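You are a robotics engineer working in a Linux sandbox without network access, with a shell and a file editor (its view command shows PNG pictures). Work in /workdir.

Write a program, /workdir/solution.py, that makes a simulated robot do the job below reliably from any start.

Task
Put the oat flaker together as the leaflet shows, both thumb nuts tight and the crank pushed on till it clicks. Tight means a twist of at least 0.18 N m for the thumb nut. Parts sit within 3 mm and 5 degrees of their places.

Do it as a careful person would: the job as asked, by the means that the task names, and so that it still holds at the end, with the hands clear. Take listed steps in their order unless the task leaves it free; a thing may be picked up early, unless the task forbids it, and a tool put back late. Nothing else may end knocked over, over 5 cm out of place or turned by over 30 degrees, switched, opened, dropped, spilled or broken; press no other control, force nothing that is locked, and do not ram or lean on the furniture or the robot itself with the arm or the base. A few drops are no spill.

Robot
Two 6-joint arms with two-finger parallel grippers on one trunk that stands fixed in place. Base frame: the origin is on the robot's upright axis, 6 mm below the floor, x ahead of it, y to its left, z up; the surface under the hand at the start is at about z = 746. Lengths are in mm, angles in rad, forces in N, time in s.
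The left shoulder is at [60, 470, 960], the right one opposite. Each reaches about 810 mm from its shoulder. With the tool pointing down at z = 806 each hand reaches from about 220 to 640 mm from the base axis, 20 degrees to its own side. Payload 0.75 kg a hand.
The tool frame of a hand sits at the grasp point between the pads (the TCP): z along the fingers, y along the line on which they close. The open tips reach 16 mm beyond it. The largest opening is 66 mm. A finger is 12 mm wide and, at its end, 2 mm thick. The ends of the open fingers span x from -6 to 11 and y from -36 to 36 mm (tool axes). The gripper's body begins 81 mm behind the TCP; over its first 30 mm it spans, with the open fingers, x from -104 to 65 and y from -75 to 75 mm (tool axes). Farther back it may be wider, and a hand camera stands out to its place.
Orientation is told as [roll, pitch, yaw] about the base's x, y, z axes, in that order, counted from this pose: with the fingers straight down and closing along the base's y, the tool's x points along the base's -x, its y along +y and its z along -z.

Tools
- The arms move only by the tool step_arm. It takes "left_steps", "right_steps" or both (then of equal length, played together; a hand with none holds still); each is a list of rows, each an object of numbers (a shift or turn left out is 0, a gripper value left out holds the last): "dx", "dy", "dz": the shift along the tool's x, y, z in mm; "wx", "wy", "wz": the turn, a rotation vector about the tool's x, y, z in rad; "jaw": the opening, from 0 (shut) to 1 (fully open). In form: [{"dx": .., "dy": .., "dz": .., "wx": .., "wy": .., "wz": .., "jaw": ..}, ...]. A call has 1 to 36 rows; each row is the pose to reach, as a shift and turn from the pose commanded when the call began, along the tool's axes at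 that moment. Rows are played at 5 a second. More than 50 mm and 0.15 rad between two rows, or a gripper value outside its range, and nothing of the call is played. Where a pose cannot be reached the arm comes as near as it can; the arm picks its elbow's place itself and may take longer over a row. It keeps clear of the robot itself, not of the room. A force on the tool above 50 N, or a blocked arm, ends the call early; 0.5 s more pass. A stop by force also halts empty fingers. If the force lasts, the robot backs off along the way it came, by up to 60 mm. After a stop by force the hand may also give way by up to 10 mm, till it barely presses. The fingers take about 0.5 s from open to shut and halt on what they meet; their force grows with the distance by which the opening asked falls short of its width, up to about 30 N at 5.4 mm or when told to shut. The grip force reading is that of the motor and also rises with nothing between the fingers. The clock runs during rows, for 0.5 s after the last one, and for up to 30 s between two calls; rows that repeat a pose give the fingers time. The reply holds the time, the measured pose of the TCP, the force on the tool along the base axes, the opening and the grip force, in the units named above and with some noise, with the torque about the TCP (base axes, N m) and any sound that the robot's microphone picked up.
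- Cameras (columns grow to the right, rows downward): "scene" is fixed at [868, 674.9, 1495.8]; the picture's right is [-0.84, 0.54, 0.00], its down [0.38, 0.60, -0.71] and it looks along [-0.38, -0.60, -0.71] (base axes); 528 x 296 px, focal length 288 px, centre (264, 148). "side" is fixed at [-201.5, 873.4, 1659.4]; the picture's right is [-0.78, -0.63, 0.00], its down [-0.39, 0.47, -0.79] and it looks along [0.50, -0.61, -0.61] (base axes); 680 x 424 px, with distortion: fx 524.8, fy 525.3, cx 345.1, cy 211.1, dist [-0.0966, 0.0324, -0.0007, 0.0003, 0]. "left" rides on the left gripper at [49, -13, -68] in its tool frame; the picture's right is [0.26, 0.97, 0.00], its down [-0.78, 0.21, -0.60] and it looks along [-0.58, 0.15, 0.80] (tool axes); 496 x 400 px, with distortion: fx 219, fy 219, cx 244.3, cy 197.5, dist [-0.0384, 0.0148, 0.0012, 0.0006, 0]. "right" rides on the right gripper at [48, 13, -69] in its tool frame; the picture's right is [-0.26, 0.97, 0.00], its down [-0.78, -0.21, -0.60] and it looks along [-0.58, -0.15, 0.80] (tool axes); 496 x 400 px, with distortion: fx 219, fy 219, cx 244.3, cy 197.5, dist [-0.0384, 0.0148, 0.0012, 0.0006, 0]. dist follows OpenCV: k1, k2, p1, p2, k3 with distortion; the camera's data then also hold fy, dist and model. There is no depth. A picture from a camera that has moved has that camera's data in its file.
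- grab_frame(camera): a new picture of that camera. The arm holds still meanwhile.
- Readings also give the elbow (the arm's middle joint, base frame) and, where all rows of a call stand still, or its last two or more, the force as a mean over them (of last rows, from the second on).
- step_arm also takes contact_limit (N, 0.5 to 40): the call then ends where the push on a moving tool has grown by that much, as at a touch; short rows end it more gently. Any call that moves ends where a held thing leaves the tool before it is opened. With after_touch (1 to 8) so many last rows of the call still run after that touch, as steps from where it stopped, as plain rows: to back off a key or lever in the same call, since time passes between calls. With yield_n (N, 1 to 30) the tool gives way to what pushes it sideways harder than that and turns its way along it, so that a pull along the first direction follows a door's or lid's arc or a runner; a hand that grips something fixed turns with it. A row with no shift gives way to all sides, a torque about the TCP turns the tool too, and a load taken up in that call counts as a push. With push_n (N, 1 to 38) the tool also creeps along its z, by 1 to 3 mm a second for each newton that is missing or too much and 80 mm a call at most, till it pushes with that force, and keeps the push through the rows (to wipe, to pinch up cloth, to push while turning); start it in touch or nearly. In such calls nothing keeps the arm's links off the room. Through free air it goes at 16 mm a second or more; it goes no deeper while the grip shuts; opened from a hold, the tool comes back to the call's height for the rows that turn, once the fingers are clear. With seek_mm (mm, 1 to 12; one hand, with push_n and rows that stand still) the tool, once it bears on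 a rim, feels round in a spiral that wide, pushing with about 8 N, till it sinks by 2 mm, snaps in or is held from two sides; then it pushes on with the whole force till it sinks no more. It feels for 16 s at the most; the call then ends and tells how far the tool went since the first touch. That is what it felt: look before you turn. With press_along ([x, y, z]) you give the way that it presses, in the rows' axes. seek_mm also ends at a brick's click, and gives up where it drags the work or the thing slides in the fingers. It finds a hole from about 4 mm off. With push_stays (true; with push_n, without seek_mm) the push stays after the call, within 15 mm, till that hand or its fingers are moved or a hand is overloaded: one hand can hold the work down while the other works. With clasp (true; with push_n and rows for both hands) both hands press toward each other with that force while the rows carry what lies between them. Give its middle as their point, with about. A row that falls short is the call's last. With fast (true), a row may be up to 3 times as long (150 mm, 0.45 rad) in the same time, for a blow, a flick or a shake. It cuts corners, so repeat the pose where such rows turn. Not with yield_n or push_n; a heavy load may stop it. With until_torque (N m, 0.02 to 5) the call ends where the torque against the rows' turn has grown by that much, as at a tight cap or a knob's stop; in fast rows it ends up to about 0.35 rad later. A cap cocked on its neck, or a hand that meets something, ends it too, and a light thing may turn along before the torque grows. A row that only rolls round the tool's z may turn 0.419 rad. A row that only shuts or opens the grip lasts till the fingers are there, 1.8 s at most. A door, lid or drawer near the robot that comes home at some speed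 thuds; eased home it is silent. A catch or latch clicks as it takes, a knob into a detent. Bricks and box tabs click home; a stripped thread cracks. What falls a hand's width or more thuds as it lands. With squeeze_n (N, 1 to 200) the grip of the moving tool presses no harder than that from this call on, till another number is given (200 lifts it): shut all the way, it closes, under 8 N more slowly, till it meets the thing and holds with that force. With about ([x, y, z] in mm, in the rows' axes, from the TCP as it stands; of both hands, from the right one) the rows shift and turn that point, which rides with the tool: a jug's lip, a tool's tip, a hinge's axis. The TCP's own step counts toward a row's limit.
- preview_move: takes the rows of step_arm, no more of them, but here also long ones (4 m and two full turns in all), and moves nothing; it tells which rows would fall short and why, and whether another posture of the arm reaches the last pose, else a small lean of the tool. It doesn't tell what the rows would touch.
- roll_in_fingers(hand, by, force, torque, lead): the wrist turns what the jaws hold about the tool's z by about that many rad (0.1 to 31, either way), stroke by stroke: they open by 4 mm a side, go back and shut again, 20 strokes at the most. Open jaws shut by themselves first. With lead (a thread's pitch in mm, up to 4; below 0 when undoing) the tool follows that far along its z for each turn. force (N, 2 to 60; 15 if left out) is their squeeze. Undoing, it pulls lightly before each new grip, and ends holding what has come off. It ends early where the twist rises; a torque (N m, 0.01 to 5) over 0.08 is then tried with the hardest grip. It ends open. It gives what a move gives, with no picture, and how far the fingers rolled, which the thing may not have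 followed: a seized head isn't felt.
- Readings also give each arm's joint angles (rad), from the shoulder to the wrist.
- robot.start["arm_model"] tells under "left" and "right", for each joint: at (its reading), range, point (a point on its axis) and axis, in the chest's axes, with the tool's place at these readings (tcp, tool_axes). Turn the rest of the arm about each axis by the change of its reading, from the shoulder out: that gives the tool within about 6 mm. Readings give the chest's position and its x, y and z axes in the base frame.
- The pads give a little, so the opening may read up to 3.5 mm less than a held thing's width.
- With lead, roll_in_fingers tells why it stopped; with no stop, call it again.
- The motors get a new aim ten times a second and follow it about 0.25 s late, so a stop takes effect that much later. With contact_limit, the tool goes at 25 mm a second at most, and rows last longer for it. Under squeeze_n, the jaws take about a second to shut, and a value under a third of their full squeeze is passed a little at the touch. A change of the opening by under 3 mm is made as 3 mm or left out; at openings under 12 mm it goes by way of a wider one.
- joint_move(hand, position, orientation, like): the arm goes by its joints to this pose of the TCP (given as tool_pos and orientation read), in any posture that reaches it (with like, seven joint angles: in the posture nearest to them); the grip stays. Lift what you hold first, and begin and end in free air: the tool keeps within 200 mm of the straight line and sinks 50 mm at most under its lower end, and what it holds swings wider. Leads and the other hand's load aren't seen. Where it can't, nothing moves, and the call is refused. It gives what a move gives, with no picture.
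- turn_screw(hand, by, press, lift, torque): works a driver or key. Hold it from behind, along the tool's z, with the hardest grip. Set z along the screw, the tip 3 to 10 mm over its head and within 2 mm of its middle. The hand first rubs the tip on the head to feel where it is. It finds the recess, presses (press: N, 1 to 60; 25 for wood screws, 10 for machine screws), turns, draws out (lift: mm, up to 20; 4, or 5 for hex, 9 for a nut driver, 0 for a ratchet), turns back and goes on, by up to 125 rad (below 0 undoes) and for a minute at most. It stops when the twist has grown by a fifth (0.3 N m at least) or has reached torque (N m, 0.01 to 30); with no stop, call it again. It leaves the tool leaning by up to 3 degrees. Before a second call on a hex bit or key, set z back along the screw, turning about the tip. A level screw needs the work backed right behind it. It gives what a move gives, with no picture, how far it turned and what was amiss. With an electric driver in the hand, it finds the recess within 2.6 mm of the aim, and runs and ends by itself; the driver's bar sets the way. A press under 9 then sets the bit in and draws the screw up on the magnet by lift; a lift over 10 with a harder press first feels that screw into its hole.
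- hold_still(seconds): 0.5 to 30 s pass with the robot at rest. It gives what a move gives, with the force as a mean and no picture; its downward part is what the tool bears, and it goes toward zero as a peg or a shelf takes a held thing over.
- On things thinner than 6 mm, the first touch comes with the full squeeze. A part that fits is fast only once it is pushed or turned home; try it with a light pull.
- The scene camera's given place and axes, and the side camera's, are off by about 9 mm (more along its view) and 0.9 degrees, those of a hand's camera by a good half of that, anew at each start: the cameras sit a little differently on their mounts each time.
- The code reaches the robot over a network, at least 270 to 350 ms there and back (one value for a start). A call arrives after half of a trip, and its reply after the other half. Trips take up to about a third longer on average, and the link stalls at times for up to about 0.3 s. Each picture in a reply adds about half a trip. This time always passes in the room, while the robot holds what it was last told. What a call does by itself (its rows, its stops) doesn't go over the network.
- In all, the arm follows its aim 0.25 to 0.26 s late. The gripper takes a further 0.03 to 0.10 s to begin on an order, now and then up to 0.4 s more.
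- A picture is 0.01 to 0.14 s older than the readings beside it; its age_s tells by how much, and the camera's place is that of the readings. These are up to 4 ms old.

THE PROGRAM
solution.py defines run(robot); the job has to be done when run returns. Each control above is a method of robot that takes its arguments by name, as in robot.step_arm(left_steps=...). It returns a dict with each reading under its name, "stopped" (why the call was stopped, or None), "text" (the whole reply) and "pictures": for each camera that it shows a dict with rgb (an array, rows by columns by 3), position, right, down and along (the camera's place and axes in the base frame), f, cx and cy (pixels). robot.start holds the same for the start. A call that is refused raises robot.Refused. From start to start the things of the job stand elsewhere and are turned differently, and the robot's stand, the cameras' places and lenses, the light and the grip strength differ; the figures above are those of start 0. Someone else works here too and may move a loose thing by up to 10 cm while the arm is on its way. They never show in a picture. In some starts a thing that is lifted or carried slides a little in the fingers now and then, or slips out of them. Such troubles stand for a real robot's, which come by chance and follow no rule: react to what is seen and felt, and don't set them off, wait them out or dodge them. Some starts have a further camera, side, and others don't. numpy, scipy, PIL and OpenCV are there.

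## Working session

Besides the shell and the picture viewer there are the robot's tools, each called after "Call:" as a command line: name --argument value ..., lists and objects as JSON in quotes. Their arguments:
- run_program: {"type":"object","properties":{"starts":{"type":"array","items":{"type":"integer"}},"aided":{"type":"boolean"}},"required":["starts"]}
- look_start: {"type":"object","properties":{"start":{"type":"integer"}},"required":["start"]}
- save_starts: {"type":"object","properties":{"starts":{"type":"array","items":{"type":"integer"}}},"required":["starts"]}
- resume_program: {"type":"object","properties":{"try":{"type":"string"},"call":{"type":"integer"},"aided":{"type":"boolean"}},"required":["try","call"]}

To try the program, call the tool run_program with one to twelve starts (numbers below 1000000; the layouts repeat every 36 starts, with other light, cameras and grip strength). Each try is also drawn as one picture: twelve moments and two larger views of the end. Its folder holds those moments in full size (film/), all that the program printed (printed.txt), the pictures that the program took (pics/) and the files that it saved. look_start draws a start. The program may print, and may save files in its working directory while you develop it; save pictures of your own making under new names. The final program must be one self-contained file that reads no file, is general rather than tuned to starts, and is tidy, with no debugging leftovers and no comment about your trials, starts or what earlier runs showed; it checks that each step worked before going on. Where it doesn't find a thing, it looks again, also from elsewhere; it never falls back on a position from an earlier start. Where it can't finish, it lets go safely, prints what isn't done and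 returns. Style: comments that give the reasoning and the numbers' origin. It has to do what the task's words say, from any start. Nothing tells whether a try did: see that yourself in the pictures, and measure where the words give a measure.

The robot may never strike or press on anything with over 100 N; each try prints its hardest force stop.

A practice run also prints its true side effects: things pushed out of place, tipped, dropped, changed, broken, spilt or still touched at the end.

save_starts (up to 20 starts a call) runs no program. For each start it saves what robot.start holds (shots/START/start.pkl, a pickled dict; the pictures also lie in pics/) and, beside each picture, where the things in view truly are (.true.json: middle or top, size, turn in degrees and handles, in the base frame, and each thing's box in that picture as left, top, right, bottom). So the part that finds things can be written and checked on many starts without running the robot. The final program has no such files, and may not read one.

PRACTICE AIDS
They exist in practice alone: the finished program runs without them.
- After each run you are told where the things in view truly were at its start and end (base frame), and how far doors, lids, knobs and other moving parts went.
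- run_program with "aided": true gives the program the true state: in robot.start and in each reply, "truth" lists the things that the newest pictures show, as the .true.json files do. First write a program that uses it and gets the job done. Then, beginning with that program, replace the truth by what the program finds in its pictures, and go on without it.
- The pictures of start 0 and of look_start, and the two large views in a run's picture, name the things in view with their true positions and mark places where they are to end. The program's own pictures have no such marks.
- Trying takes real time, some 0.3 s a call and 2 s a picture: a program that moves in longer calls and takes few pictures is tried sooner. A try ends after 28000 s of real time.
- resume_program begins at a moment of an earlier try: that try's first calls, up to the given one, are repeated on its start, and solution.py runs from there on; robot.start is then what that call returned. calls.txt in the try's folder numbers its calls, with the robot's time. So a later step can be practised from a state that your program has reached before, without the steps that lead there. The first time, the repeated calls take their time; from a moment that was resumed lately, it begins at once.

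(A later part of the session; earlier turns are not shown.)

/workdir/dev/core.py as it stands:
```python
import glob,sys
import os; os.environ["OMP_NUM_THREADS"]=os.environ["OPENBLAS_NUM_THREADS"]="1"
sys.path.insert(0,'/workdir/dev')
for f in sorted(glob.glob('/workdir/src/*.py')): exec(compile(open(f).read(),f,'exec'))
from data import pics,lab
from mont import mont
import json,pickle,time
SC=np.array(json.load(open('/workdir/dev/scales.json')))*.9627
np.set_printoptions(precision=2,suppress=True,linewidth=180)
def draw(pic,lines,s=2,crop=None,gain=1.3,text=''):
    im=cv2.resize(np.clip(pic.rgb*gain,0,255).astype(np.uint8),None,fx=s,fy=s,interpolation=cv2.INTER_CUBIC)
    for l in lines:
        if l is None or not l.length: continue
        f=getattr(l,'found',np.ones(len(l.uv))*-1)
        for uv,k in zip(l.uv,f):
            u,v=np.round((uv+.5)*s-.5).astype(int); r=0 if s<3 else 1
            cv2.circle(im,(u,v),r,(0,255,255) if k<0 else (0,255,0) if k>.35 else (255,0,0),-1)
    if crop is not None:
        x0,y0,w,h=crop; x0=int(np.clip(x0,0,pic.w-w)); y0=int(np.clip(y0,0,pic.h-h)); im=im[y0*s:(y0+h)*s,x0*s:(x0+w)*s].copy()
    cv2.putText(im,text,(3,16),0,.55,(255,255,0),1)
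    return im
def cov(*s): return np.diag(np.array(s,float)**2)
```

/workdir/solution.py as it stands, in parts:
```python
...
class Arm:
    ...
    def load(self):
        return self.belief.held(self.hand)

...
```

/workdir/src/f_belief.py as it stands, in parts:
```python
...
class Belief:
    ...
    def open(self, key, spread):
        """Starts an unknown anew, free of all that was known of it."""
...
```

```bash
cd /workdir; ls runs/031_start32; cat runs/031_start21/printed.txt | head; grep -n "STROKE" runs/031_start32/log.txt | sed -n 5,12p; awk '/STROKE/{c++} c>=6 && c<=12' runs/031_start32/log.txt | cut -c1-200 | head -70
```

```text
calls.txt
cp
film
film.png
joints.txt
log.txt
pics
printed.txt
shots
solution.py
The oat flaker is together
963: 436 1094.3 STROKE turns 3.89 twist 0.03 friction 0.10
966: 440 1116.3 STROKE turns 4.67 twist 0.02 friction 0.11
969: 444 1138.0 STROKE turns 5.44 twist 0.26 friction 0.07
976: 448 1150.7 STROKE turns 5.56 twist 0.09 friction 0.11
983: 452 1159.7 STROKE turns 5.67 twist 0.14 friction 0.08
986: 454 1166.6 STROKE turns 5.78 twist 0.05 friction 0.08
989: 456 1173.1 STROKE turns 5.89 twist 0.16 friction 0.12
992: 458 1180.1 STROKE turns 6.00 twist 0.00 friction 0.06
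 440 1116.3 STROKE turns 4.67 twist 0.02 friction 0.11
 442 1127.3   move right v20 to [ 437.4 -130.2  919.2] err [0.1 0.4 0.4] [-0.1 -0.1  0.3] w 35.6 F [8.5, 8.5, -1.8]
 444 1138.0   move right v20 to [ 439.5 -133.9  918.6] err [-0.6 -0.3  0.1] [-0.   0.1  0.3] w 23.4 F [6.8, 4.0, -0.3]
 444 1138.0 STROKE turns 5.44 twist 0.26 friction 0.07
 445 1145.4   move right v20 to [ 443.8 -127.7  919.6] err [ 1.8 -0.   1.6] [-0.2 -0.3 -0. ] w 36.4 F [5.9, 4.8, 1.5]
 446 1145.4 PIC 114 right
 446 1145.4   TRUTH thumb nut [640.0, 234.0, 754.0] yaw -102.00 tilt 0 [746.0, 763.0]
 446 1145.4   TRUTH thumb nut [441.0, -135.0, 902.0] yaw 67.00 tilt 0 [893.0, 910.0]
 447 1147.4   move right v6 to [ 442.8 -128.   918.9] err [ 0.9 -0.4  1. ] [-0.3  0.  -0. ] w 36.4 F [9.9, 8.3, -1.5]
 448 1150.7   move right v20 to [ 443.2 -129.3  918.7] err [-0.2 -0.   1. ] [ 0.1 -0.   0.2] w 23.8 F [8.2, 7.7, 0.9]
 448 1150.7 STROKE turns 5.56 twist 0.09 friction 0.11
 449 1154.4   move right v20 to [ 441.1 -128.4  917.2] err [-0.7 -0.8 -0.6] [-0.3  0.3  0.1] w 36.0 F [-6.3, -6.5, -0.5]
 450 1154.4 PIC 115 right
 450 1154.4   TRUTH thumb nut [640.0, 234.0, 754.0] yaw -102.00 tilt 0 [746.0, 763.0]
 450 1154.4   TRUTH thumb nut [441.0, -135.0, 902.0] yaw 56.00 tilt 0 [893.0, 910.0]
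 451 1156.4   move right v6 to [ 441.5 -127.3  917.5] err [-0.5  0.1 -0.3] [-0.1  0.   0.2] w 36.0 F [4.1, 2.7, -0.9]
 452 1159.7   move right v20 to [ 443.5 -129.1  917.3] err [ 0.1  0.  -0.2] [ 0.2 -0.   0.4] w 23.8 F [8.2, 7.2, 1.1]
 452 1159.7 STROKE turns 5.67 twist 0.14 friction 0.08
 453 1163.3   move right v20 to [ 443.7 -127.3  920.6] err [1.7 0.2 2.9] [-0.1 -0.3 -0. ] w 36.0 F [-0.2, 0.3, 0.2]
 454 1166.6   move right v20 to [ 443.9 -129.1  920.4] err [0.4 0.  3. ] [ 0.4 -0.3 -0.2] w 23.8 F [-2.5, -0.5, -3.6]
 454 1166.6 STROKE turns 5.78 twist 0.05 friction 0.08
 455 1169.8   move right v20 to [ 442.6 -126.9  918.8] err [0.6 0.5 1.3] [-0.   0.  -0.2] w 36.0 F [0.7, 0.0, 0.9]
 456 1173.1   move right v20 to [ 443.1 -129.   918.7] err [-0.3  0.   1.4] [-0.  -0.2  0.4] w 23.8 F [5.9, 6.3, -1.1]
 456 1173.1 STROKE turns 5.89 twist 0.16 friction 0.12
 457 1176.9   move right v20 to [ 443.1 -126.4  918.4] err [1.2 1.  0.9] [ 0.3 -0.2 -0. ] w 36.0 F [4.7, 3.1, 1.8]
 458 1180.1   move right v20 to [ 444.  -129.2  917.3] err [ 0.5 -0.1  0.1] [-0.1 -0.3 -0. ] w 23.8 F [1.6, 1.9, 2.6]
 458 1180.1 STROKE turns 6.00 twist 0.00 friction 0.06
 459 1183.4   move right v20 to [ 441.  -126.6  917.3] err [-0.9  0.8 -0. ] [0.1 0.3 0.2] w 36.0 F [-3.5, -1.7, 1.0]
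 460 1183.4 PIC 116 right
 460 1183.4   TRUTH thumb nut [640.0, 234.0, 754.0] yaw -102.00 tilt 0 [746.0, 763.0]
 460 1183.4   TRUTH thumb nut [441.0, -135.0, 902.0] yaw 55.00 tilt 0 [893.0, 910.0]
 461 1185.4   move right v6 to [ 441.9 -127.8  916. ] err [-0.  -0.2 -1.3] [-0.2 -0.   0.1] w 36.0 F [10.9, 9.5, -1.1]
 462 1188.8   move right v20 to [ 442.4 -129.6  916.3] err [-1.  -0.4 -0.7] [-0.   0.2  0.5] w 23.8 F [9.8, 10.3, 0.5]
```

```bash
cd /workdir; for r in 031_start32 031_start2 031_start20 031_start21 031_start22 031_start25 031_start8 031_start10; do echo "== $r"; awk '/CHECKPOINT attempt (left|right) nut/{on=1; print ""; printf "%s: ", $5} /CHECKPOINT attempt hopper/{on=0} on&&/STROKE/{t=$5; w=$7} on&&/TRUTH thumb/&&$7+0>850{ printf "(%s|%s y%d %d) ", t,w,$6,$9}' runs/$r/log.txt | sed 's/0\././g' | awk '{o="";p=""; for(i=1;i<=NF;i++) o=o" "$i; print o}' | cut -c1-1000; done
```

```text
== 031_start32

 left:
 right:
 right:
== 031_start2

 left:
 right:
 right:
== 031_start20

 left:
 right:
== 031_start21

 left:
 right:
== 031_start22

 left:
 right:
 right:
== 031_start25

 left:
 right:
 right:
== 031_start8

 left:
 right:
 right:
 right:
 right:
 right:
 right:
 right:
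 right:
 right:
== 031_start10

 left:
 right:
 right:
 right:
 right:
 right:
 right:
 right:
 right:
 right:
```

```bash
cd /workdir; cat > dev/nut.py <<'E'
import re,sys
for r in sys.argv[1:]:
    print('==',r); on=0; t=w=''; out=[]; last=None
    for l in open(f'/workdir/runs/{r}/log.txt'):
        if 'CHECKPOINT attempt' in l:
            on='nut' in l
            if out: print(' '.join(out[-14:])); out=[]
            t=w=''; nuts=[]
        if not on: continue
        m=re.search(r'STROKE turns (\S+) twist (\S+)',l)
        if m: t,w=m.groups()
        if 'PIC' in l: k=0
        m=re.search(r'TRUTH thumb nut \[(\S+), (\S+), (\S+)\] yaw (\S+) tilt (\S+) \[(\S+),',l)
        if m and float(m[3])>850 and t:
            s='y%d@%d'%(float(m[4]),float(m[6])); 
            out.append(('| %s(%s) '%(t,w) if k==0 else '')+s); k+=1
E
python dev/nut.py 031_start32 031_start2 031_start20 031_start21 031_start22 031_start25 031_start8 031_start10 | cut -c1-600
```

```text
== 031_start32
| 5.44(0.26) y67@893 | 5.56(0.09) y56@893 | 6.00(0.00) y55@893 | 6.44(0.11) y55@893 | 6.67(0.20) y54@893 | 6.89(0.17) y54@893 | 7.11(0.18) y53@893 | 7.33(0.20) y53@893 | 7.44(0.18) y53@893 | 7.56(0.21) y52@893 | 7.67(0.23) y52@893 | 7.78(0.18) y52@893 | 8.00(0.19) y51@893 | 8.11(0.20) y51@893
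| 5.44(0.36) y153@893 y51@893 | 5.56(0.36) y152@893 y51@893 | 5.67(0.32) y152@893 y51@893 | 5.78(0.31) y152@893 y51@893 | 5.89(0.28) y151@893 y51@893 | 6.00(0.28) y151@893 y51@893 | 6.11(0.33) y151@893 y51@893
== 031_start2
| 3.11(0.03) y51@889 | 5.56(-0.03) y-100@887 | 6.00(0.04) y100@887 | 6.44(0.03) y-59@886 | 6.89(-0.00) y140@886 | 7.33(0.19) y-19@885 | 7.44(0.24) y-38@885 | 7.56(0.27) y-39@885
| 5.56(-0.03) y-39@885 y-5@887 | 6.00(0.06) y-39@885 y-164@887 | 6.44(0.02) y-39@885 y35@886 | 6.89(0.05) y-39@885 y-125@886 | 7.33(0.27) y-39@885 y78@885 | 7.44(0.39) y-39@885 y68@885 | 7.56(0.40) y-39@885 y67@885
== 031_start20
| 3.11(0.02) y178@889 | 5.56(0.03) y22@887 | 6.00(0.01) y-138@887 | 6.44(0.08) y63@886 | 6.67(0.37) y-12@886 | 6.78(0.20) y-17@886 | 6.89(0.16) y-17@886
| 3.33(-0.00) y38@889 y-18@886 | 4.44(-0.09) y-5@888 y-18@886 | 5.56(-0.13) y-51@887 y-18@886 | 6.00(-0.16) y145@887 y-18@886 | 6.44(-0.16) y-19@886 y-18@886 | 6.67(0.30) y-70@886 y-18@886 | 6.78(0.37) y-71@886 y-18@886
== 031_start21
| 1.11(0.00) y-35@881 | 2.22(-0.09) y-75@880 | 3.33(0.03) y-119@879 | 4.44(-0.21) y-162@878 | 5.56(-0.11) y156@877 | 6.00(-0.18) y-6@877 | 6.44(-0.27) y-168@876 | 6.89(-0.25) y29@876 | 7.33(0.36) y-98@876 | 7.44(0.41) y-99@876 | 7.56(0.34) y-99@876
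| 5.33(-0.14) y-100@876 y143@877 | 6.00(-0.15) y-100@876 y-98@877 | 6.44(-0.19) y-100@876 y99@876 | 6.89(-0.23) y-101@876 y-61@876 | 7.22(0.22) y-101@876 y-174@876 | 7.33(0.28) y-101@876 y171@876 | 7.44(0.27) y-101@876 y171@876
== 031_start22
| 3.11(0.06) y-46@891 | 5.56(0.04) y158@889 | 6.00(0.12) y-3@888 | 6.11(0.21) y-33@888 | 6.22(0.33) y-42@888 | 6.33(0.40) y-43@888 | 6.44(0.37) y-43@888
| 3.11(-0.00) y-86@891 y-43@888 | 5.56(-0.05) y118@889 y-43@888 | 6.00(-0.04) y-42@888 y-43@888 | 6.11(0.28) y-79@888 y-43@888 | 6.22(0.44) y-88@888 y-43@888 | 6.33(0.43) y-89@888 y-44@888 | 6.44(0.35) y-89@888 y-44@888
== 031_start25
| 0.89(0.05) y159@902 | 1.78(0.20) y-165@901 | 2.67(0.03) y-127@901 | 3.56(-0.02) y-90@900 | 4.44(-0.06) y-53@899 | 4.67(0.29) y-133@899 | 5.11(0.60) y89@898 | 5.22(0.37) y88@898 | 5.33(0.31) y87@898 | 5.44(0.38) y86@898 | 5.56(0.40) y85@898 | 5.67(0.54) y84@898 | 5.78(0.48) y84@898
| 5.06(0.58) y84@898 y39@898 | 5.17(0.49) y84@898 y27@898 | 5.28(0.56) y84@898 y26@898 | 5.39(0.39) y84@898 y26@898 | 5.50(0.45) y84@898 y25@898 | 5.61(0.37) y84@898 y24@898 | 5.72(0.30) y84@898 y24@898
== 031_start8
| 1.33(-0.13) y68@894 | 2.67(-0.05) y-55@893 | 4.00(-0.03) y-177@891 | 5.33(0.13) y62@890 | 5.67(0.77) y-53@890 | 5.78(0.63) y-72@890 | 5.89(0.52) y-100@890 | 6.00(0.57) y-107@890 | 6.11(0.31) y-107@890 | 6.22(0.47) y-107@890
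== 031_start10
| 1.78(0.02) y12@880 | 3.56(-0.05) y93@878 | 5.33(0.04) y173@877 | 6.00(0.37) y-66@876 | 6.11(0.41) y-106@876 | 6.22(0.43) y-142@876 | 6.33(0.49) y-168@876 | 6.44(0.48) y161@876
```

```bash
cd /workdir; grep -l "until_torque\|squeeze_n" runs/*/solution.py | head; cat dev/dry.py; cat dev/sh.py; ls shots | tr '\n' ' '; ls shots/0 shots/0/pics; python -c "
import json
for t in json.load(open('shots/2/pics/000_scene.true.json'))['things'] if 0 else [json.load(open('shots/2/pics/000_scene.true.json'))]: print(str(t)[:2500])"
```

```text
runs/015_start7/solution.py
"""dry.py RUN...: kinematic dry run of solution.py's work() from a prepared belief; pictures are stubbed"""
import sys,os,pickle,glob,time
os.environ["OMP_NUM_THREADS"]=os.environ["OPENBLAS_NUM_THREADS"]="1"
os.makedirs('/tmp/dry%d'%os.getpid(),exist_ok=True); os.chdir('/tmp/dry%d'%os.getpid())
exec(compile(open('/workdir/solution.py').read(),'/workdir/solution.py','exec'))
class Fake:
    class Refused(Exception): pass
    def __init__(s): s.start={}; s.t=0; s.stop=0
    def bind(s,job):
        s.job=job; s.cmd={h:job.arms[h].aim.copy() for h in HANDS}; s.q={h:job.belief.q[h].copy() for h in HANDS}; s.w=dict(job.belief.jaws)
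    def rep(s,stopped=None):
        r=dict(stopped=stopped,text='',time_s=s.t)
        for h in HANDS:
            sg=-1 if h=='left' else 1
            r[h+'_joint angles']=np.insert(s.q[h]*[sg,1,1,sg,1,sg],2,0); T=tool_at(h,s.q[h]); r[h+'_tool_pos']=T[:3,3]; r[h+'_orientation']=Rotation.from_matrix(T[:3,:3]@FINGERS_DOWN).as_euler('xyz'); r[h+'_gripper_width']=s.w[h]; r[h+'_ft_force']=[0,0,0]; r[h+'_moment']=[0,0,0]
        return r
    def go(s,h,T):
        c=joints_for(h,T); assert np.isfinite(c).all(),'unreachable'; s.cmd[h]=c; tau=s.job.belief.torques(h,c); d=Arm.DRAG+Arm.DRAG_PER_TORQUE*abs(tau)
        s.q[h]=np.clip(s.q[h],c+Arm.SAG*tau-d,c+Arm.SAG*tau+d); s.t+=.2
    def joint_move(s,hand,position,orientation,like): s.go(hand,pose(position,Rotation.from_euler('xyz',orientation).as_matrix()@FINGERS_DOWN)); return s.rep()
    def hold_still(s,seconds): return s.rep()
    def step_arm(s,**k):
        for h in HANDS:
            if h+'_steps' in k:
                T=tool_at(h,s.cmd[h]); assert len(k[h+'_steps'])<=36
                for r in k[h+'_steps']:
                    s.go(h,T@pose([r['dx'],r['dy'],r['dz']],rot([r['wx'],r['wy'],r['wz']]))); s.w[h]=max(r['jaw']*66,s.stop if r['jaw']==0 and not (h=='left' and _S.get('kind')=='crank' and s.job.arms['right'].load) else 0)
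        s.t+=.9; r=s.rep(); r['text']='heard: snap'*('left_steps' in k and 'right_steps' in k); return r
Arm.look=lambda s:None; Scout.glance=lambda s,a:None; Scout.review=lambda s,a,p:None; Scout.refresh=lambda s,*a:True; Scout.find_again=lambda s:None
_check=lambda n:LOG('CP',n)
fake=Fake(); _wrap(Fitter,'take',before=lambda s,l: setattr(fake,'stop',l.width-1))
for run_ in sys.argv[1:]:
    _S['robot']=_Spy(fake); _S['n']=0; fake.t=0; f='/workdir/dev/prep_%s.pkl'%run_; t=time.time()
    job=_S['job']=_loads(open(f,'rb').read()) if os.path.exists(f) else _loads(pickle.load(open(sorted(glob.glob('/workdir/runs/%s/cp/*.pkl'%run_))[0],'rb'))['job'])
    for a in job.arms.values(): a.robot=_S['robot']
    job.fitter=Fitter(job.scout); job.steps=[]; _upgrade(job)
    job.scout.lost_at=None; job.room.unseen=0; job.fitter=Fitter(job.scout); fake.bind(job); have={k:len(job.scout.of_kind(k)) for k in KIT}; job.steps=[]
    for st in leaflet():
        if have[st.kind]: have[st.kind]-=1; job.steps.append(st)
    try: job.work(); res='ok'
    except Trouble as e: res=repr(e)
    print(run_,res,'calls',_S['n'],'sim %.0f cpu %.0f'%(fake.t,time.time()-t),'not done',[s.name for s in job.steps if not s.done],os.getcwd())
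"""sh.py RUN n,n,.. [scale cols crop]: pictures with the belief (as it was when taken, or of the end with END=1) drawn in"""
import sys,os
sys.path.insert(0,'/workdir/dev')
import core; from core import *
import io
NS=vars(core)
class U(pickle.Unpickler):
    def persistent_load(s,p): return NS[p[1]] if p[0]=='c' else SHAPES[p[1]] if p[0]=='s' else None
def loads(b): return U(io.BytesIO(b)).load()
def rdir(run): return run if '/' in run else '/workdir/runs/'+run
def shot(run,n):
    d=pickle.load(open('%s/shots/%03d.pkl'%(rdir(run),n),'rb')); return Picture(d['raw']),d['hand'],loads(d['job'])
def endjob(run,i=-1): return loads(pickle.load(open(sorted(glob.glob(rdir(run)+'/cp/*.pkl'))[i],'rb'))['job'])
def lines(B,hand,pic):
    back=inv(B.camera(hand)); return [Outline(pic,b.shape,back@B.where(b),B.size,B.covers(hand,[b])) for b in B.bodies]
def flip(im,text):
    im=np.ascontiguousarray(im[::-1,::-1]); cv2.putText(im,text,(3,16),0,.55,(255,255,0),1); return im
if __name__=='__main__':
    run=sys.argv[1]; s=float(sys.argv[3]) if len(sys.argv)>3 else 1; cols=int(sys.argv[4]) if len(sys.argv)>4 else 3
    crop=tuple(map(int,sys.argv[5].split(','))) if len(sys.argv)>5 else None; ims=[]
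    for n in map(int,sys.argv[2].split(',')):
        pic,hand,job=shot(run,n)
        im=draw(pic,[] if os.environ.get('RAW') else lines(job.belief,hand,pic),int(math.ceil(s)),crop)
        if s!=math.ceil(s): im=cv2.resize(im,None,fx=s/math.ceil(s),fy=s/math.ceil(s),interpolation=cv2.INTER_AREA)
        ims.append(flip(im,'%d %s'%(n,hand)))
    mont(ims,'/workdir/dev/m.png',cols)
0 1 10 11 12 13 14 15 16 17 18 19 2 20 21 22 23 24 25 26 27 28 29 3 30 31 32 33 34 35 36 37 4 5 6 7 72 73 8 9 shots/0:
pics
start.pkl

shots/0/pics:
000_left.json
000_left.png
000_left.true.json
000_right.json
000_right.png
000_right.true.json
000_scene.json
000_scene.png
000_scene.true.json
000_side.json
000_side.png
000_side.true.json
{'time_s': 0.0, 'things': [{'name': 'flaker side', 'centre': [561.0, 251.0, 799.0], 'size': [17.0, 105.0, 110.0], 'yaw': -99.0, 'tilt': 0, 'foot_top_z': [744.0, 854.0], 'box': [181, 213, 219, 241]}, {'name': 'bearing block', 'centre': [552.0, 127.0, 754.0], 'size': [17.0, 70.0, 19.0], 'yaw': -99.0, 'tilt': 0, 'foot_top_z': [744.0, 764.0], 'box': [200, 197, 221, 206]}, {'name': 'bearing clamp', 'centre': [467.0, 146.0, 752.0], 'size': [17.0, 70.0, 15.0], 'yaw': -87.0, 'tilt': 0, 'foot_top_z': [744.0, 760.0], 'box': [224, 205, 245, 211]}, {'name': 'flaker side', 'centre': [552.0, 195.0, 799.0], 'size': [17.0, 105.0, 110.0], 'yaw': -99.0, 'tilt': 0, 'foot_top_z': [744.0, 854.0], 'box': [187, 197, 224, 225]}, {'name': 'bearing block', 'centre': [462.0, 73.0, 754.0], 'size': [17.0, 70.0, 19.0], 'yaw': -117.0, 'tilt': 0, 'foot_top_z': [744.0, 764.0], 'box': [229, 183, 248, 197]}, {'name': 'bearing clamp', 'centre': [413.0, 25.0, 747.0], 'size': [17.0, 70.0, 15.0], 'yaw': 82.0, 'tilt': 0, 'foot_top_z': [740.0, 755.0], 'box': [243, 177, 263, 186]}, {'name': 'flake cup',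 'centre': [449.0, 259.0, 769.0], 'size': [53.0, 52.0, 50.0], 'yaw': -99.0, 'tilt': 0, 'foot_top_z': [744.0, 794.0], 'box': [227, 224, 244, 246]}, {'name': 'top plate', 'centre': [344.0, 140.0, 751.0], 'size': [143.0, 51.0, 13.0], 'yaw': -99.0, 'tilt': 0, 'foot_top_z': [744.0, 758.0], 'box': [259, 189, 282, 229]}, {'name': 'flaker brush', 'centre': [436.0, 195.0, 800.0], 'size': [18.0, 18.0, 111.0], 'yaw': -99.0, 'tilt': 0, 'foot_top_z': [744.0, 855.0], 'box': [238, 201, 244, 221]}, {'name': 'short roller', 'centre': [250.0, -410.0, 765.0], 'size': [32.0, 32.0, 130.0], 'yaw': 168.0, 'tilt': 90, 'foot_top_z': [746.0, 784.0], 'box': [296, 90, 304, 102]}, {'name': 'long roller', 'centre': [318.0, -436.0, 765.0], 'size': [32.0, 32.0, 153.0], 'yaw': 168.0, 'tilt': 90, 'foot_top_z': [746.0, 784.0]}, {'name': 'hopper', 'centre': [466.0, -391.0, 785.0], 'size': [93.0, 90.0, 82.0], 'yaw': -8.0, 'tilt': 0, 'foot_top_z': [744.0, 826.0], 'box': [237, 83, 259, 106]}, {'name': 'hopper lid', 'centre': [438.0, -534.0, 763.0], 'size': [95.0, 95.0, 36.0], 'yaw': 10.0, 'tilt': 0, 'foot_top_z': [744.0, 781.0], 'box': [247, 76, 268, 90]}, {'name': 'thumb nut', 'centre': [450.0, 329.0, 748.0], 'size': [25.0, 25.0, 17.0], 'yaw': 22.0, 'tilt': 0, 'foot_top_z': [740.0, 757.0], 'box': [230, 254, 238, 264]}, {'name': 'thumb nut', 'centre': [590.0, 306.0, 748.0], 'size': [25.0, 25.0, 17.0], 'yaw': -150.0, 'tilt': 0, 'foot_top_
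```

```bash
cd /workdir; grep -n "until_torque\|squeeze_n" runs/015_start7/solution.py | cut -c1-220; grep -i "torque\|squeeze" runs/015_start7/log.txt | cut -c1-220 | head -20; grep -n "STROKE turns 5.33" -A28 runs/031_start8/log.txt | grep -v TRUTH | cut -c1-160;  grep -n "STROKE turns 6.00" -A22 runs/031_start10/log.txt | grep -v TRUTH | cut -c1-160
```

```text
2152:            arm.follow(arm.path_through([guide.tool(h-.4*t/span,0,0,-t) for t in np.linspace(0,span,16)])[1:],20,free=False,rest=1,until_torque=.25)
 412 1093.2 TEXT step_arm stopped in row 17 (left hand): the torque grew by the amount asked; the commanded pose is now the measured one
 412 1093.2 the left arm stopped: stopped in row 17 (left hand): the torque grew by the amount asked; the commanded pose is now the measured one [ 0.05  0.09 -0.42]
1045: 511 1267.7 STROKE turns 5.33 twist 0.13 friction 0.14
1046- 512 1272.9   move left v20 to [524.5  82.8 913.5] err [-0.9  0.7  1. ] [-0.   0.1  0.2] w 36.0 F [-13.8, 14.9, -2.5]
1047- 513 1272.9 PIC 125 left
1050- 513 1272.9   match plate share 0.70 len 972 seen 0.40 sur 0.9 [-0.03  0.47  0.19] [ 0.07 -0.07  0.37]
1051- 514 1274.8   move left v6 to [523.2  84.9 908.6] err [-1.7  2.5 -3.9] [0.5 0.5 0.3] w 36.0 F [-11.3, 12.7, -1.2]
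1052- 515 1276.3   move left v6 to [524.6  82.8 910.7] err [-0.3  0.5 -1.8] [ 0.2  0.1 -0.1] w 36.0 F [-12.7, 14.4, -3.2]
1053- 516 1281.8   move left v20 to [526.1  84.1 911. ] err [-0.2  0.1 -1.2] [0.2 0.4 1.4] w 22.9 F [-17.0, 8.7, 0.2]
1054- 516 1281.8 STROKE turns 5.67 twist 0.77 friction 0.11
1055- 517 1286.0   move left v20 to [525.4  82.8 913.7] err [ 0.4 -0.3  1.5] [-0.1 -0.2  0. ] w 35.9 F [-10.6, 10.8, -1.5]
1056- 518 1286.0 PIC 126 left
1059- 518 1286.0   match plate share 0.10 len 577 seen 0.49 sur 1.5 [ 1.06  0.3  -0.36] [ 0.01  0.   -0.29]
1060- 519 1287.9   move left v6 to [524.7  83.2 911.5] err [-0.2  0.  -0.7] [-0.1 -0.2 -0.1] w 35.9 F [3.4, -2.9, 2.7]
1061- 520 1291.2   move left v20 to [524.7  83.7 911.2] err [-0.8 -0.2 -0.7] [-0.1  0.2  1. ] w 22.9 F [-14.4, 8.3, -1.6]
1062- 520 1291.2 STROKE turns 5.78 twist 0.63 friction 0.10
1063- 521 1294.5   move left v20 to [524.6  82.9 911.4] err [-0.3 -0.3 -0.7] [ 0.1  0.  -0.2] w 35.9 F [-10.9, 10.3, -1.5]
1064- 522 1294.5 PIC 127 left
1067- 522 1294.5   match plate share 0.10 len 600 seen 0.50 sur 2.8 [-1.04  1.6  -0.72] [0.07 0.09 1.09]
1068- 523 1296.5   move left v6 to [524.8  83.3 912.5] err [-0.1  0.1  0.5] [0.2 0.1 0.3] w 35.9 F [-6.0, 6.1, -2.4]
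1069- 524 1299.7   move left v20 to [523.9  82.6 912.6] err [-1.5 -1.2  0.8] [0.2 0.3 0.6] w 22.9 F [-14.8, 9.4, 0.1]
1070- 524 1299.7 STROKE turns 5.89 twist 0.52 friction 0.13
1071- 525 1303.0   move left v20 to [524.9  83.7 911.6] err [-0.   0.6 -0.3] [ 0.1 -0.1 -0.1] w 35.9 F [-10.9, 10.0, -1.0]
1072- 526 1303.0 PIC 128 left
924: 428 1124.3 STROKE turns 6.00 twist 0.37 friction 0.10
925- 429 1128.0   move left v20 to [480.5  58.1 899.4] err [-0.3 -0.8 -0.3] [ 0.1 -0.  -0.2] w 35.1 F [-5.9, 7.0, -0.2]
926- 430 1128.0 PIC 109 left
929- 430 1128.0   match base share 0.15 len 968 seen 0.37 sur 3.2 [ 1.44 21.87 -0.77] [-0.06 -0.04  0.33]
930- 430 1128.0   match plate share 0.08 len 455 seen 0.37 sur 1.2 [-0.34  1.26 -0.75] [ 0.08  0.1  -0.23]
931- 431 1130.0   move left v6 to [480.2  57.8 901.2] err [-0.6 -1.1  1.5] [-0.1 -0.  -0. ] w 35.1 F [9.1, -9.9, -1.9]
932- 432 1133.2   move left v20 to [477.6  54.  902.6] err [-2.3 -4.   3.2] [-0.7 -0.   0.4] w 22.6 F [-5.6, 3.9, 0.8]
933- 432 1133.2 STROKE turns 6.11 twist 0.41 friction 0.07
934- 433 1137.0   move left v20 to [482.4  58.2 899.9] err [ 1.7 -0.6  0.3] [-0.2  0.   0.1] w 34.7 F [1.2, -0.7, 1.8]
935- 434 1137.0 PIC 110 left
938- 434 1137.0   match plate share 0.04 len 460 seen 0.37 sur 1.2 [1.37 0.   0.04] [-0.02 -0.02 -0.35]
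939- 435 1138.9   move left v6 to [481.3  57.8 903.5] err [ 0.5 -1.1  3.9] [-0.2 -0.3  0.1] w 34.7 F [15.7, -14.7, 0.9]
940- 436 1140.4   move left v6 to [479.5  57.4 899.3] err [-1.2 -1.5 -0.3] [-0.3  0.1 -0.3] w 34.7 F [10.4, -10.9, 1.8]
941- 437 1143.6   move left v20 to [479.5  57.5 899.1] err [-0.3 -0.5 -0.2] [-0.1  0.   0.6] w 22.6 F [-14.9, 13.0, -0.1]
942- 437 1143.6 STROKE turns 6.22 twist 0.43 friction 0.08
943- 438 1147.1   move left v20 to [481.5  58.8 900.1] err [ 0.8 -0.   0.5] [-0.   0.1 -0.2] w 34.7 F [-11.5, 13.2, -2.6]
944- 439 1147.1 PIC 111 left
```

```bash
cd /workdir; sed -n '/^class Outline/,$p' src/c_picture.py
```

```text
class Outline:
    """The edges of a shape that a picture should show, and how they move with its pose and size.

    The seven unknowns are a nudge of the shape in the camera's frame and a change of its size.
    `covers` lists (shape, pose in the camera's frame, size, margin) of what may stand in front.
    """

    def __init__(self, pic, shape, T, size, covers=(), most=260):
        eye = inv(T)[:3, 3] / size
        p, run, weight, lighter = shape.seen_from(eye)
        q = carry(T, p * size)
        uv = pic.project(q)
        tangent = pic.project(carry(T, (p + run / 2) * size)) - pic.project(carry(T, (p - run / 2) * size))
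        weight = weight * np.linalg.norm(tangent, axis=1)
        self.whole = weight.sum()
        keep = np.flatnonzero((q[:, 2] > 15) & pic.inside(uv))
        # pieces are thinned evenly along the edges, to one in about 2.5 pixels at the most
        total = np.cumsum(weight[keep])
        step = max(2.5, weight[keep].sum() / (1.5 * most))
        marks = np.floor(total / step)
        count = np.diff(marks, prepend=0)
        keep, count = keep[count > 0], count[count > 0]
        free = ~shape.hides(eye, p[keep])
        self.whole -= step * count[~free].sum()
        for other, U, other_size, margin in covers:
            back = inv(U)
            free[free] = ~other.hides(back[:3, 3] / other_size, carry(back, q[keep[free]]) / other_size, margin)
        keep = keep[free]
        self.pic, self.size = pic, size
        self.local, self.run, self.lighter = p[keep], run[keep], lighter[keep]
        self.weight = step * count[free]
        self.length = self.weight.sum()
        if len(keep):
            self.place(T, size)

    def place(self, T, size):
        pic, R = self.pic, T[:3, :3]
        arm = self.local @ R.T * size
        q = arm + T[:3, 3]
        self.uv = pic.project(q)
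        D = np.stack([pic.project(q + .1 * a) - self.uv for a in (X, Y, Z)], 2) * 10
        tangent = unit(np.einsum("nij,nj->ni", D, self.run @ R.T))
        self.normal = np.c_[-tangent[:, 1], tangent[:, 0]]
        self.dark = np.sign((np.einsum("nij,nj->ni", D, self.lighter @ R.T) * self.normal).sum(1))
        self.J2 = np.concatenate([D, np.cross(arm[:, None], D), np.einsum("nij,nj->ni", D, arm / size)[..., None]], 2)
        self.J = np.einsum("ni,nij->nj", self.normal, self.J2)

    def guesses(self, root, rng, most):
        """Likely offsets from the prior (in units of its square root), by a random search from coarse to fine."""
        pick = np.linspace(0, len(self.uv) - 1, min(len(self.uv), 110)).astype(int)
        uv, J, w = self.uv[pick], self.J2[pick] @ root, self.weight[pick] / self.weight[pick].sum()
        angle = np.arctan2(self.normal[pick, 1], self.normal[pick, 0])
        bins = np.round(angle / math.pi * Picture.BINS).astype(int) % Picture.BINS
        # the search runs along the directions in which the prior moves the outline most
        _, swing, axes = np.linalg.svd((J * np.sqrt(w)[:, None, None]).reshape(-1, 7), full_matrices=False)
        J = (J @ axes.T).reshape(-1, 7).astype(np.float32)

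        def score(z, reach):
            at = np.rint(uv + (z.astype(np.float32) @ J.T).reshape(len(z), -1, 2)).astype(int)
            value = self.pic.nearness(reach)[bins, np.clip(at[..., 1], 0, self.pic.h - 1),
                                             np.clip(at[..., 0], 0, self.pic.w - 1)]
            return (value * self.pic.inside(at, 1)) @ w - .004 * (z * z).sum(1)

        def leaders(z, value, n, apart):
            order, found = z[np.argsort(-value)], []
            while len(order) and len(found) < n:
                found.append(order[0])
                order = order[np.linalg.norm((order - order[0]) * swing, axis=1) > apart]
            return np.array(found)

        reach = 6 if swing[0] > 7 else 3
        count = int(np.clip(12 * np.prod(np.maximum(2.5 * swing / reach, 1)), 200, 5000))
        z = rng.normal(size=(count, 7)) * np.clip(swing / reach, 0, 1.25)
        z = leaders(z, score(z, reach), 3 * most, reach)
        for reach, stride in [(6, 4), (6, 3), (3, 2.5), (3, 1.5), (3, 1)][0 if reach == 6 else 2:]:
            trial = z[:, None] + rng.normal(size=(len(z), 50, 7)) * np.minimum(.6 * stride / swing, .5)
            trial[:, 0] = z
            value = score(trial.reshape(-1, 7), reach).reshape(len(z), -1)
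            z = trial[np.arange(len(z)), value.argmax(1)]
        return leaders(z, value.max(1), most, 2.5) @ axes


class Match:
    """The pose and size of a shape that best explain a picture's edges, given a prior with covariance P.

    `share` is the part of the expected edge length that was found; `all_round` is the like, but
    low unless edges of all directions were.  `seen` is the part that nothing hides.  `info` and
    `pull` are the picture's own say (inverse covariance and gradient) at the pose found.
    """

    NOISE = 1.6  # px, as if each pixel of edge were that far off: neighbours err together, by about 0.3 px

    def __init__(self, pic, shape, T, size, P, covers=(), tries=4):
        self.share = self.all_round = self.length = self.seen = self.surprise = 0.0
        self.merit, self.T, self.size = -np.inf, T, size
        line = Outline(pic, shape, T, size, covers)
        if line.length < 25:
            return
        values, vectors = np.linalg.eigh(P)
        root = vectors * np.sqrt(np.maximum(values, 1e-14))
        starts = [np.zeros(7)]
        if np.sqrt(((line.J @ root) ** 2).sum(1).mean()) > 1.5:
            starts += list(line.guesses(root, np.random.default_rng(0), tries))
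        for z in starts:
            if np.abs(line.J @ root @ z).max() > 8:
                own = Outline(pic, shape, nudge(T, root @ z), size + root[6] @ z, covers)
            else:
                own = line
            if own.length >= 25:
                z, merit = self.settle(own, T, size, root, z, ((4, 2.0), (3, 1.2), (2, .8)))[:2]
                merit = merit * min(1, own.length / line.length) * min(line.length, 400) / 6 - z @ z / 2
                if merit > self.merit:
                    self.merit, best = merit, z
        if self.merit > -np.inf:
            line = Outline(pic, shape, nudge(T, root @ best), size + root[6] @ best, covers, most=500)
            if line.length >= 25:
                z, self.share, self.info, self.pull = self.settle(line, T, size, root, best, ((2, .9), (2, .7)))
                self.T, self.size, self.surprise = nudge(T, root @ z), size + root[6] @ z, math.sqrt(z @ z)
                self.line, self.length, self.seen = line, line.length, line.length / max(line.whole, 1)
                found, expected = (np.linalg.det(line.normal.T * w * line.weight @ line.normal) for w in (line.found, 1))
                self.all_round = math.sqrt(max(found, 0) / (expected + 1e-9))

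    def settle(self, line, T, size, root, z, rounds):
        """Weighted least squares, in which each sample leans toward the edges near it."""
        for reach, sigma in rounds:
            line.place(nudge(T, root @ z), size + root[6] @ z)
            offset, clear = line.pic.peaks(line.uv, line.normal, line.dark, reach)
            A, start = line.J @ root, z
            for _ in range(4):
                miss = offset - (A @ (z - start))[:, None]
                like = clear * np.exp(-.5 * (miss / sigma) ** 2)
                w = like / (like.sum(1, keepdims=True) + .15) * (line.weight / self.NOISE ** 2)[:, None]
                wsum, wmiss = w.sum(1), (w * miss).sum(1)
                step = np.linalg.solve(A.T * wsum @ A + np.eye(7), A.T @ wmiss - z)
                z = z + step
        line.found = like.max(1)
        line.miss = (w * offset).sum(1) / (wsum + 1e-9)
        line.trust = wsum
        return z, line.found @ line.weight / line.length, line.J.T * wsum @ line.J, line.J.T @ (wmiss - wsum * (A @ step))
```

```bash
cd /workdir; sed -n 2135,2165p runs/015_start7/solution.py | cut -c1-200; tail -60 runs/015_start7/log.txt | grep -v "BODY\|TRUTH" | cut -c1-170 | tail -32
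```

```text
    except NoWay: LOG('   NOLINE',arm.joints,joints_for(arm.hand,T),gap(T,arm.tool)); raise
Arm.slide=_slide2
RESUME='/workdir/runs/014_start7/cp/0350.pkl'
def M(arm): return np.array(_S['last'][arm.hand+'_moment'])
def TR(name):
    for t in _S.get('truth') or []:
        if name in str(t.get('name','')) and t['centre'][2]>800: LOG('TRUTH',{k:v for k,v in t.items() if k not in('box','handles','size')})
def resumed(job):
    guide,span,body=job.x; arm=guide.arm; other=job.arms[OTHER[arm.hand]]
    scout,fitter,B=job.scout,job.fitter,job.belief
    h=guide.reached-1
    for n in range(16):
        arm.grip(33)
        arm.follow(arm.path_through([guide.tool(h,0,0,-t) for t in np.linspace(span,0,16)])[1:],20,rest=1)
        LOG('back',M(arm))
        arm.grip(0); LOG('shut',M(arm))
        try:
            arm.follow(arm.path_through([guide.tool(h-.4*t/span,0,0,-t) for t in np.linspace(0,span,16)])[1:],20,free=False,rest=1,until_torque=.25)
        except Stopped as e:
            LOG(e,M(arm)); scout.glance(other); TR('nut'); break
        h-=.4
        LOG('turned',n,'height',guide.reached,M(arm))
        if n%2: scout.glance(other); TR('nut')
 398 1035.7 shut [ 0.03  0.03 -0.07]
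 399 1044.6   move left v20 to [484.3  71.8 910.9] err [-0.3 -0.6  0.3] [-0.1 -0.2 -0.3] w 23.8 F [-3.3, 0.4, 1.3]
 399 1044.6 turned 10 height -0.23 [ 0.08 -0.04  0.06]
 400 1046.4   grip left 33.0 -> 32.8
 401 1052.0   move left v20 to [483.2  71.6 910.7] err [-0.2  0.4  0.1] [-0.  -0.1  0.1] w 32.8 F [-12.0, 16.0, -2.0]
 401 1052.0 back [-0.11  0.03 -0.1 ]
 402 1053.8   grip left 0.0 -> 23.8
 402 1053.8 shut [-0.09 -0.01 -0.11]
 403 1060.3   move left v20 to [483.4  71.  911.2] err [-1.2 -1.4  1. ] [-0.  -0.1 -0.5] w 23.8 F [-17.2, 13.1, -1.0]
 403 1060.3 turned 11 height 0.11 [ 0.08 -0.33  0.11]
 404 1060.3 PIC 5 right
 404 1060.3   match plate share 0.70 len 552 seen 0.80 sur 0.7 [-0.02  0.02 -0.08] [-0.03  0.02  0.05]
 405 1063.4   grip left 33.0 -> 32.8
 406 1069.2   move left v20 to [483.8  70.7 910.5] err [ 0.3 -0.5  0.3] [-0.1 -0.1 -0. ] w 32.8 F [-11.8, 16.1, -1.7]
 406 1069.2 back [-0.1   0.02 -0.13]
 407 1070.8   grip left 0.0 -> 23.8
 407 1070.8 shut [-0.19 -0.16 -0.12]
 408 1076.9   move left v20 to [483.8  71.6 909.6] err [-0.8 -0.8 -0.2] [ 0.   0.  -0.6] w 23.8 F [-17.8, 12.9, 0.0]
 408 1076.9 turned 12 height -1.49 [ 0.03 -0.44  0.07]
 409 1079.9   grip left 33.0 -> 32.8
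 410 1085.6   move left v20 to [483.9  70.9 909.4] err [ 0.4 -0.3 -0.4] [-0.  -0.1 -0. ] w 32.8 F [-9.7, 12.6, -0.5]
 410 1085.6 back [-0.11  0.05 -0.11]
 411 1087.3   grip left 0.0 -> 23.8
 411 1087.3 shut [-0.14 -0.16 -0.16]
 412 1093.2 TEXT step_arm stopped in row 17 (left hand): the torque grew by the amount asked; the commanded pose is now the measured one
 412 1093.2 the left arm stopped: stopped in row 17 (left hand): the torque grew by the amount asked; the commanded pose is now the measured one [ 0.05  0.09 -0.42]
 413 1093.2 PIC 6 right
 413 1093.2   match plate share 0.69 len 537 seen 0.78 sur 2.1 [0.01 0.35 0.14] [-0.09 -0.    0.16]
 413 1093.2 size 0.98
 413 1093.2 left zero [ 16.46  -8.07   2.17 -40.23 -28.24  40.49] give [ 0.    0.4  -0.77  0.63  0.74  0.  ] seat [ -0.68  -2.22  -1.1  -11.71   6.59  -3.2 ] learnt [-1. 
 413 1093.2 right zero [  3.51  -8.81   1.09  -6.94 -41.12  30.3 ] give [ 0.    0.14  0.96  2.3  -2.44  0.  ] seat [  5.22   0.33  -3.87  -6.48 -12.35   4.16] learnt [-3.
 413 1093.2 CHECKPOINT end cpu 1
```

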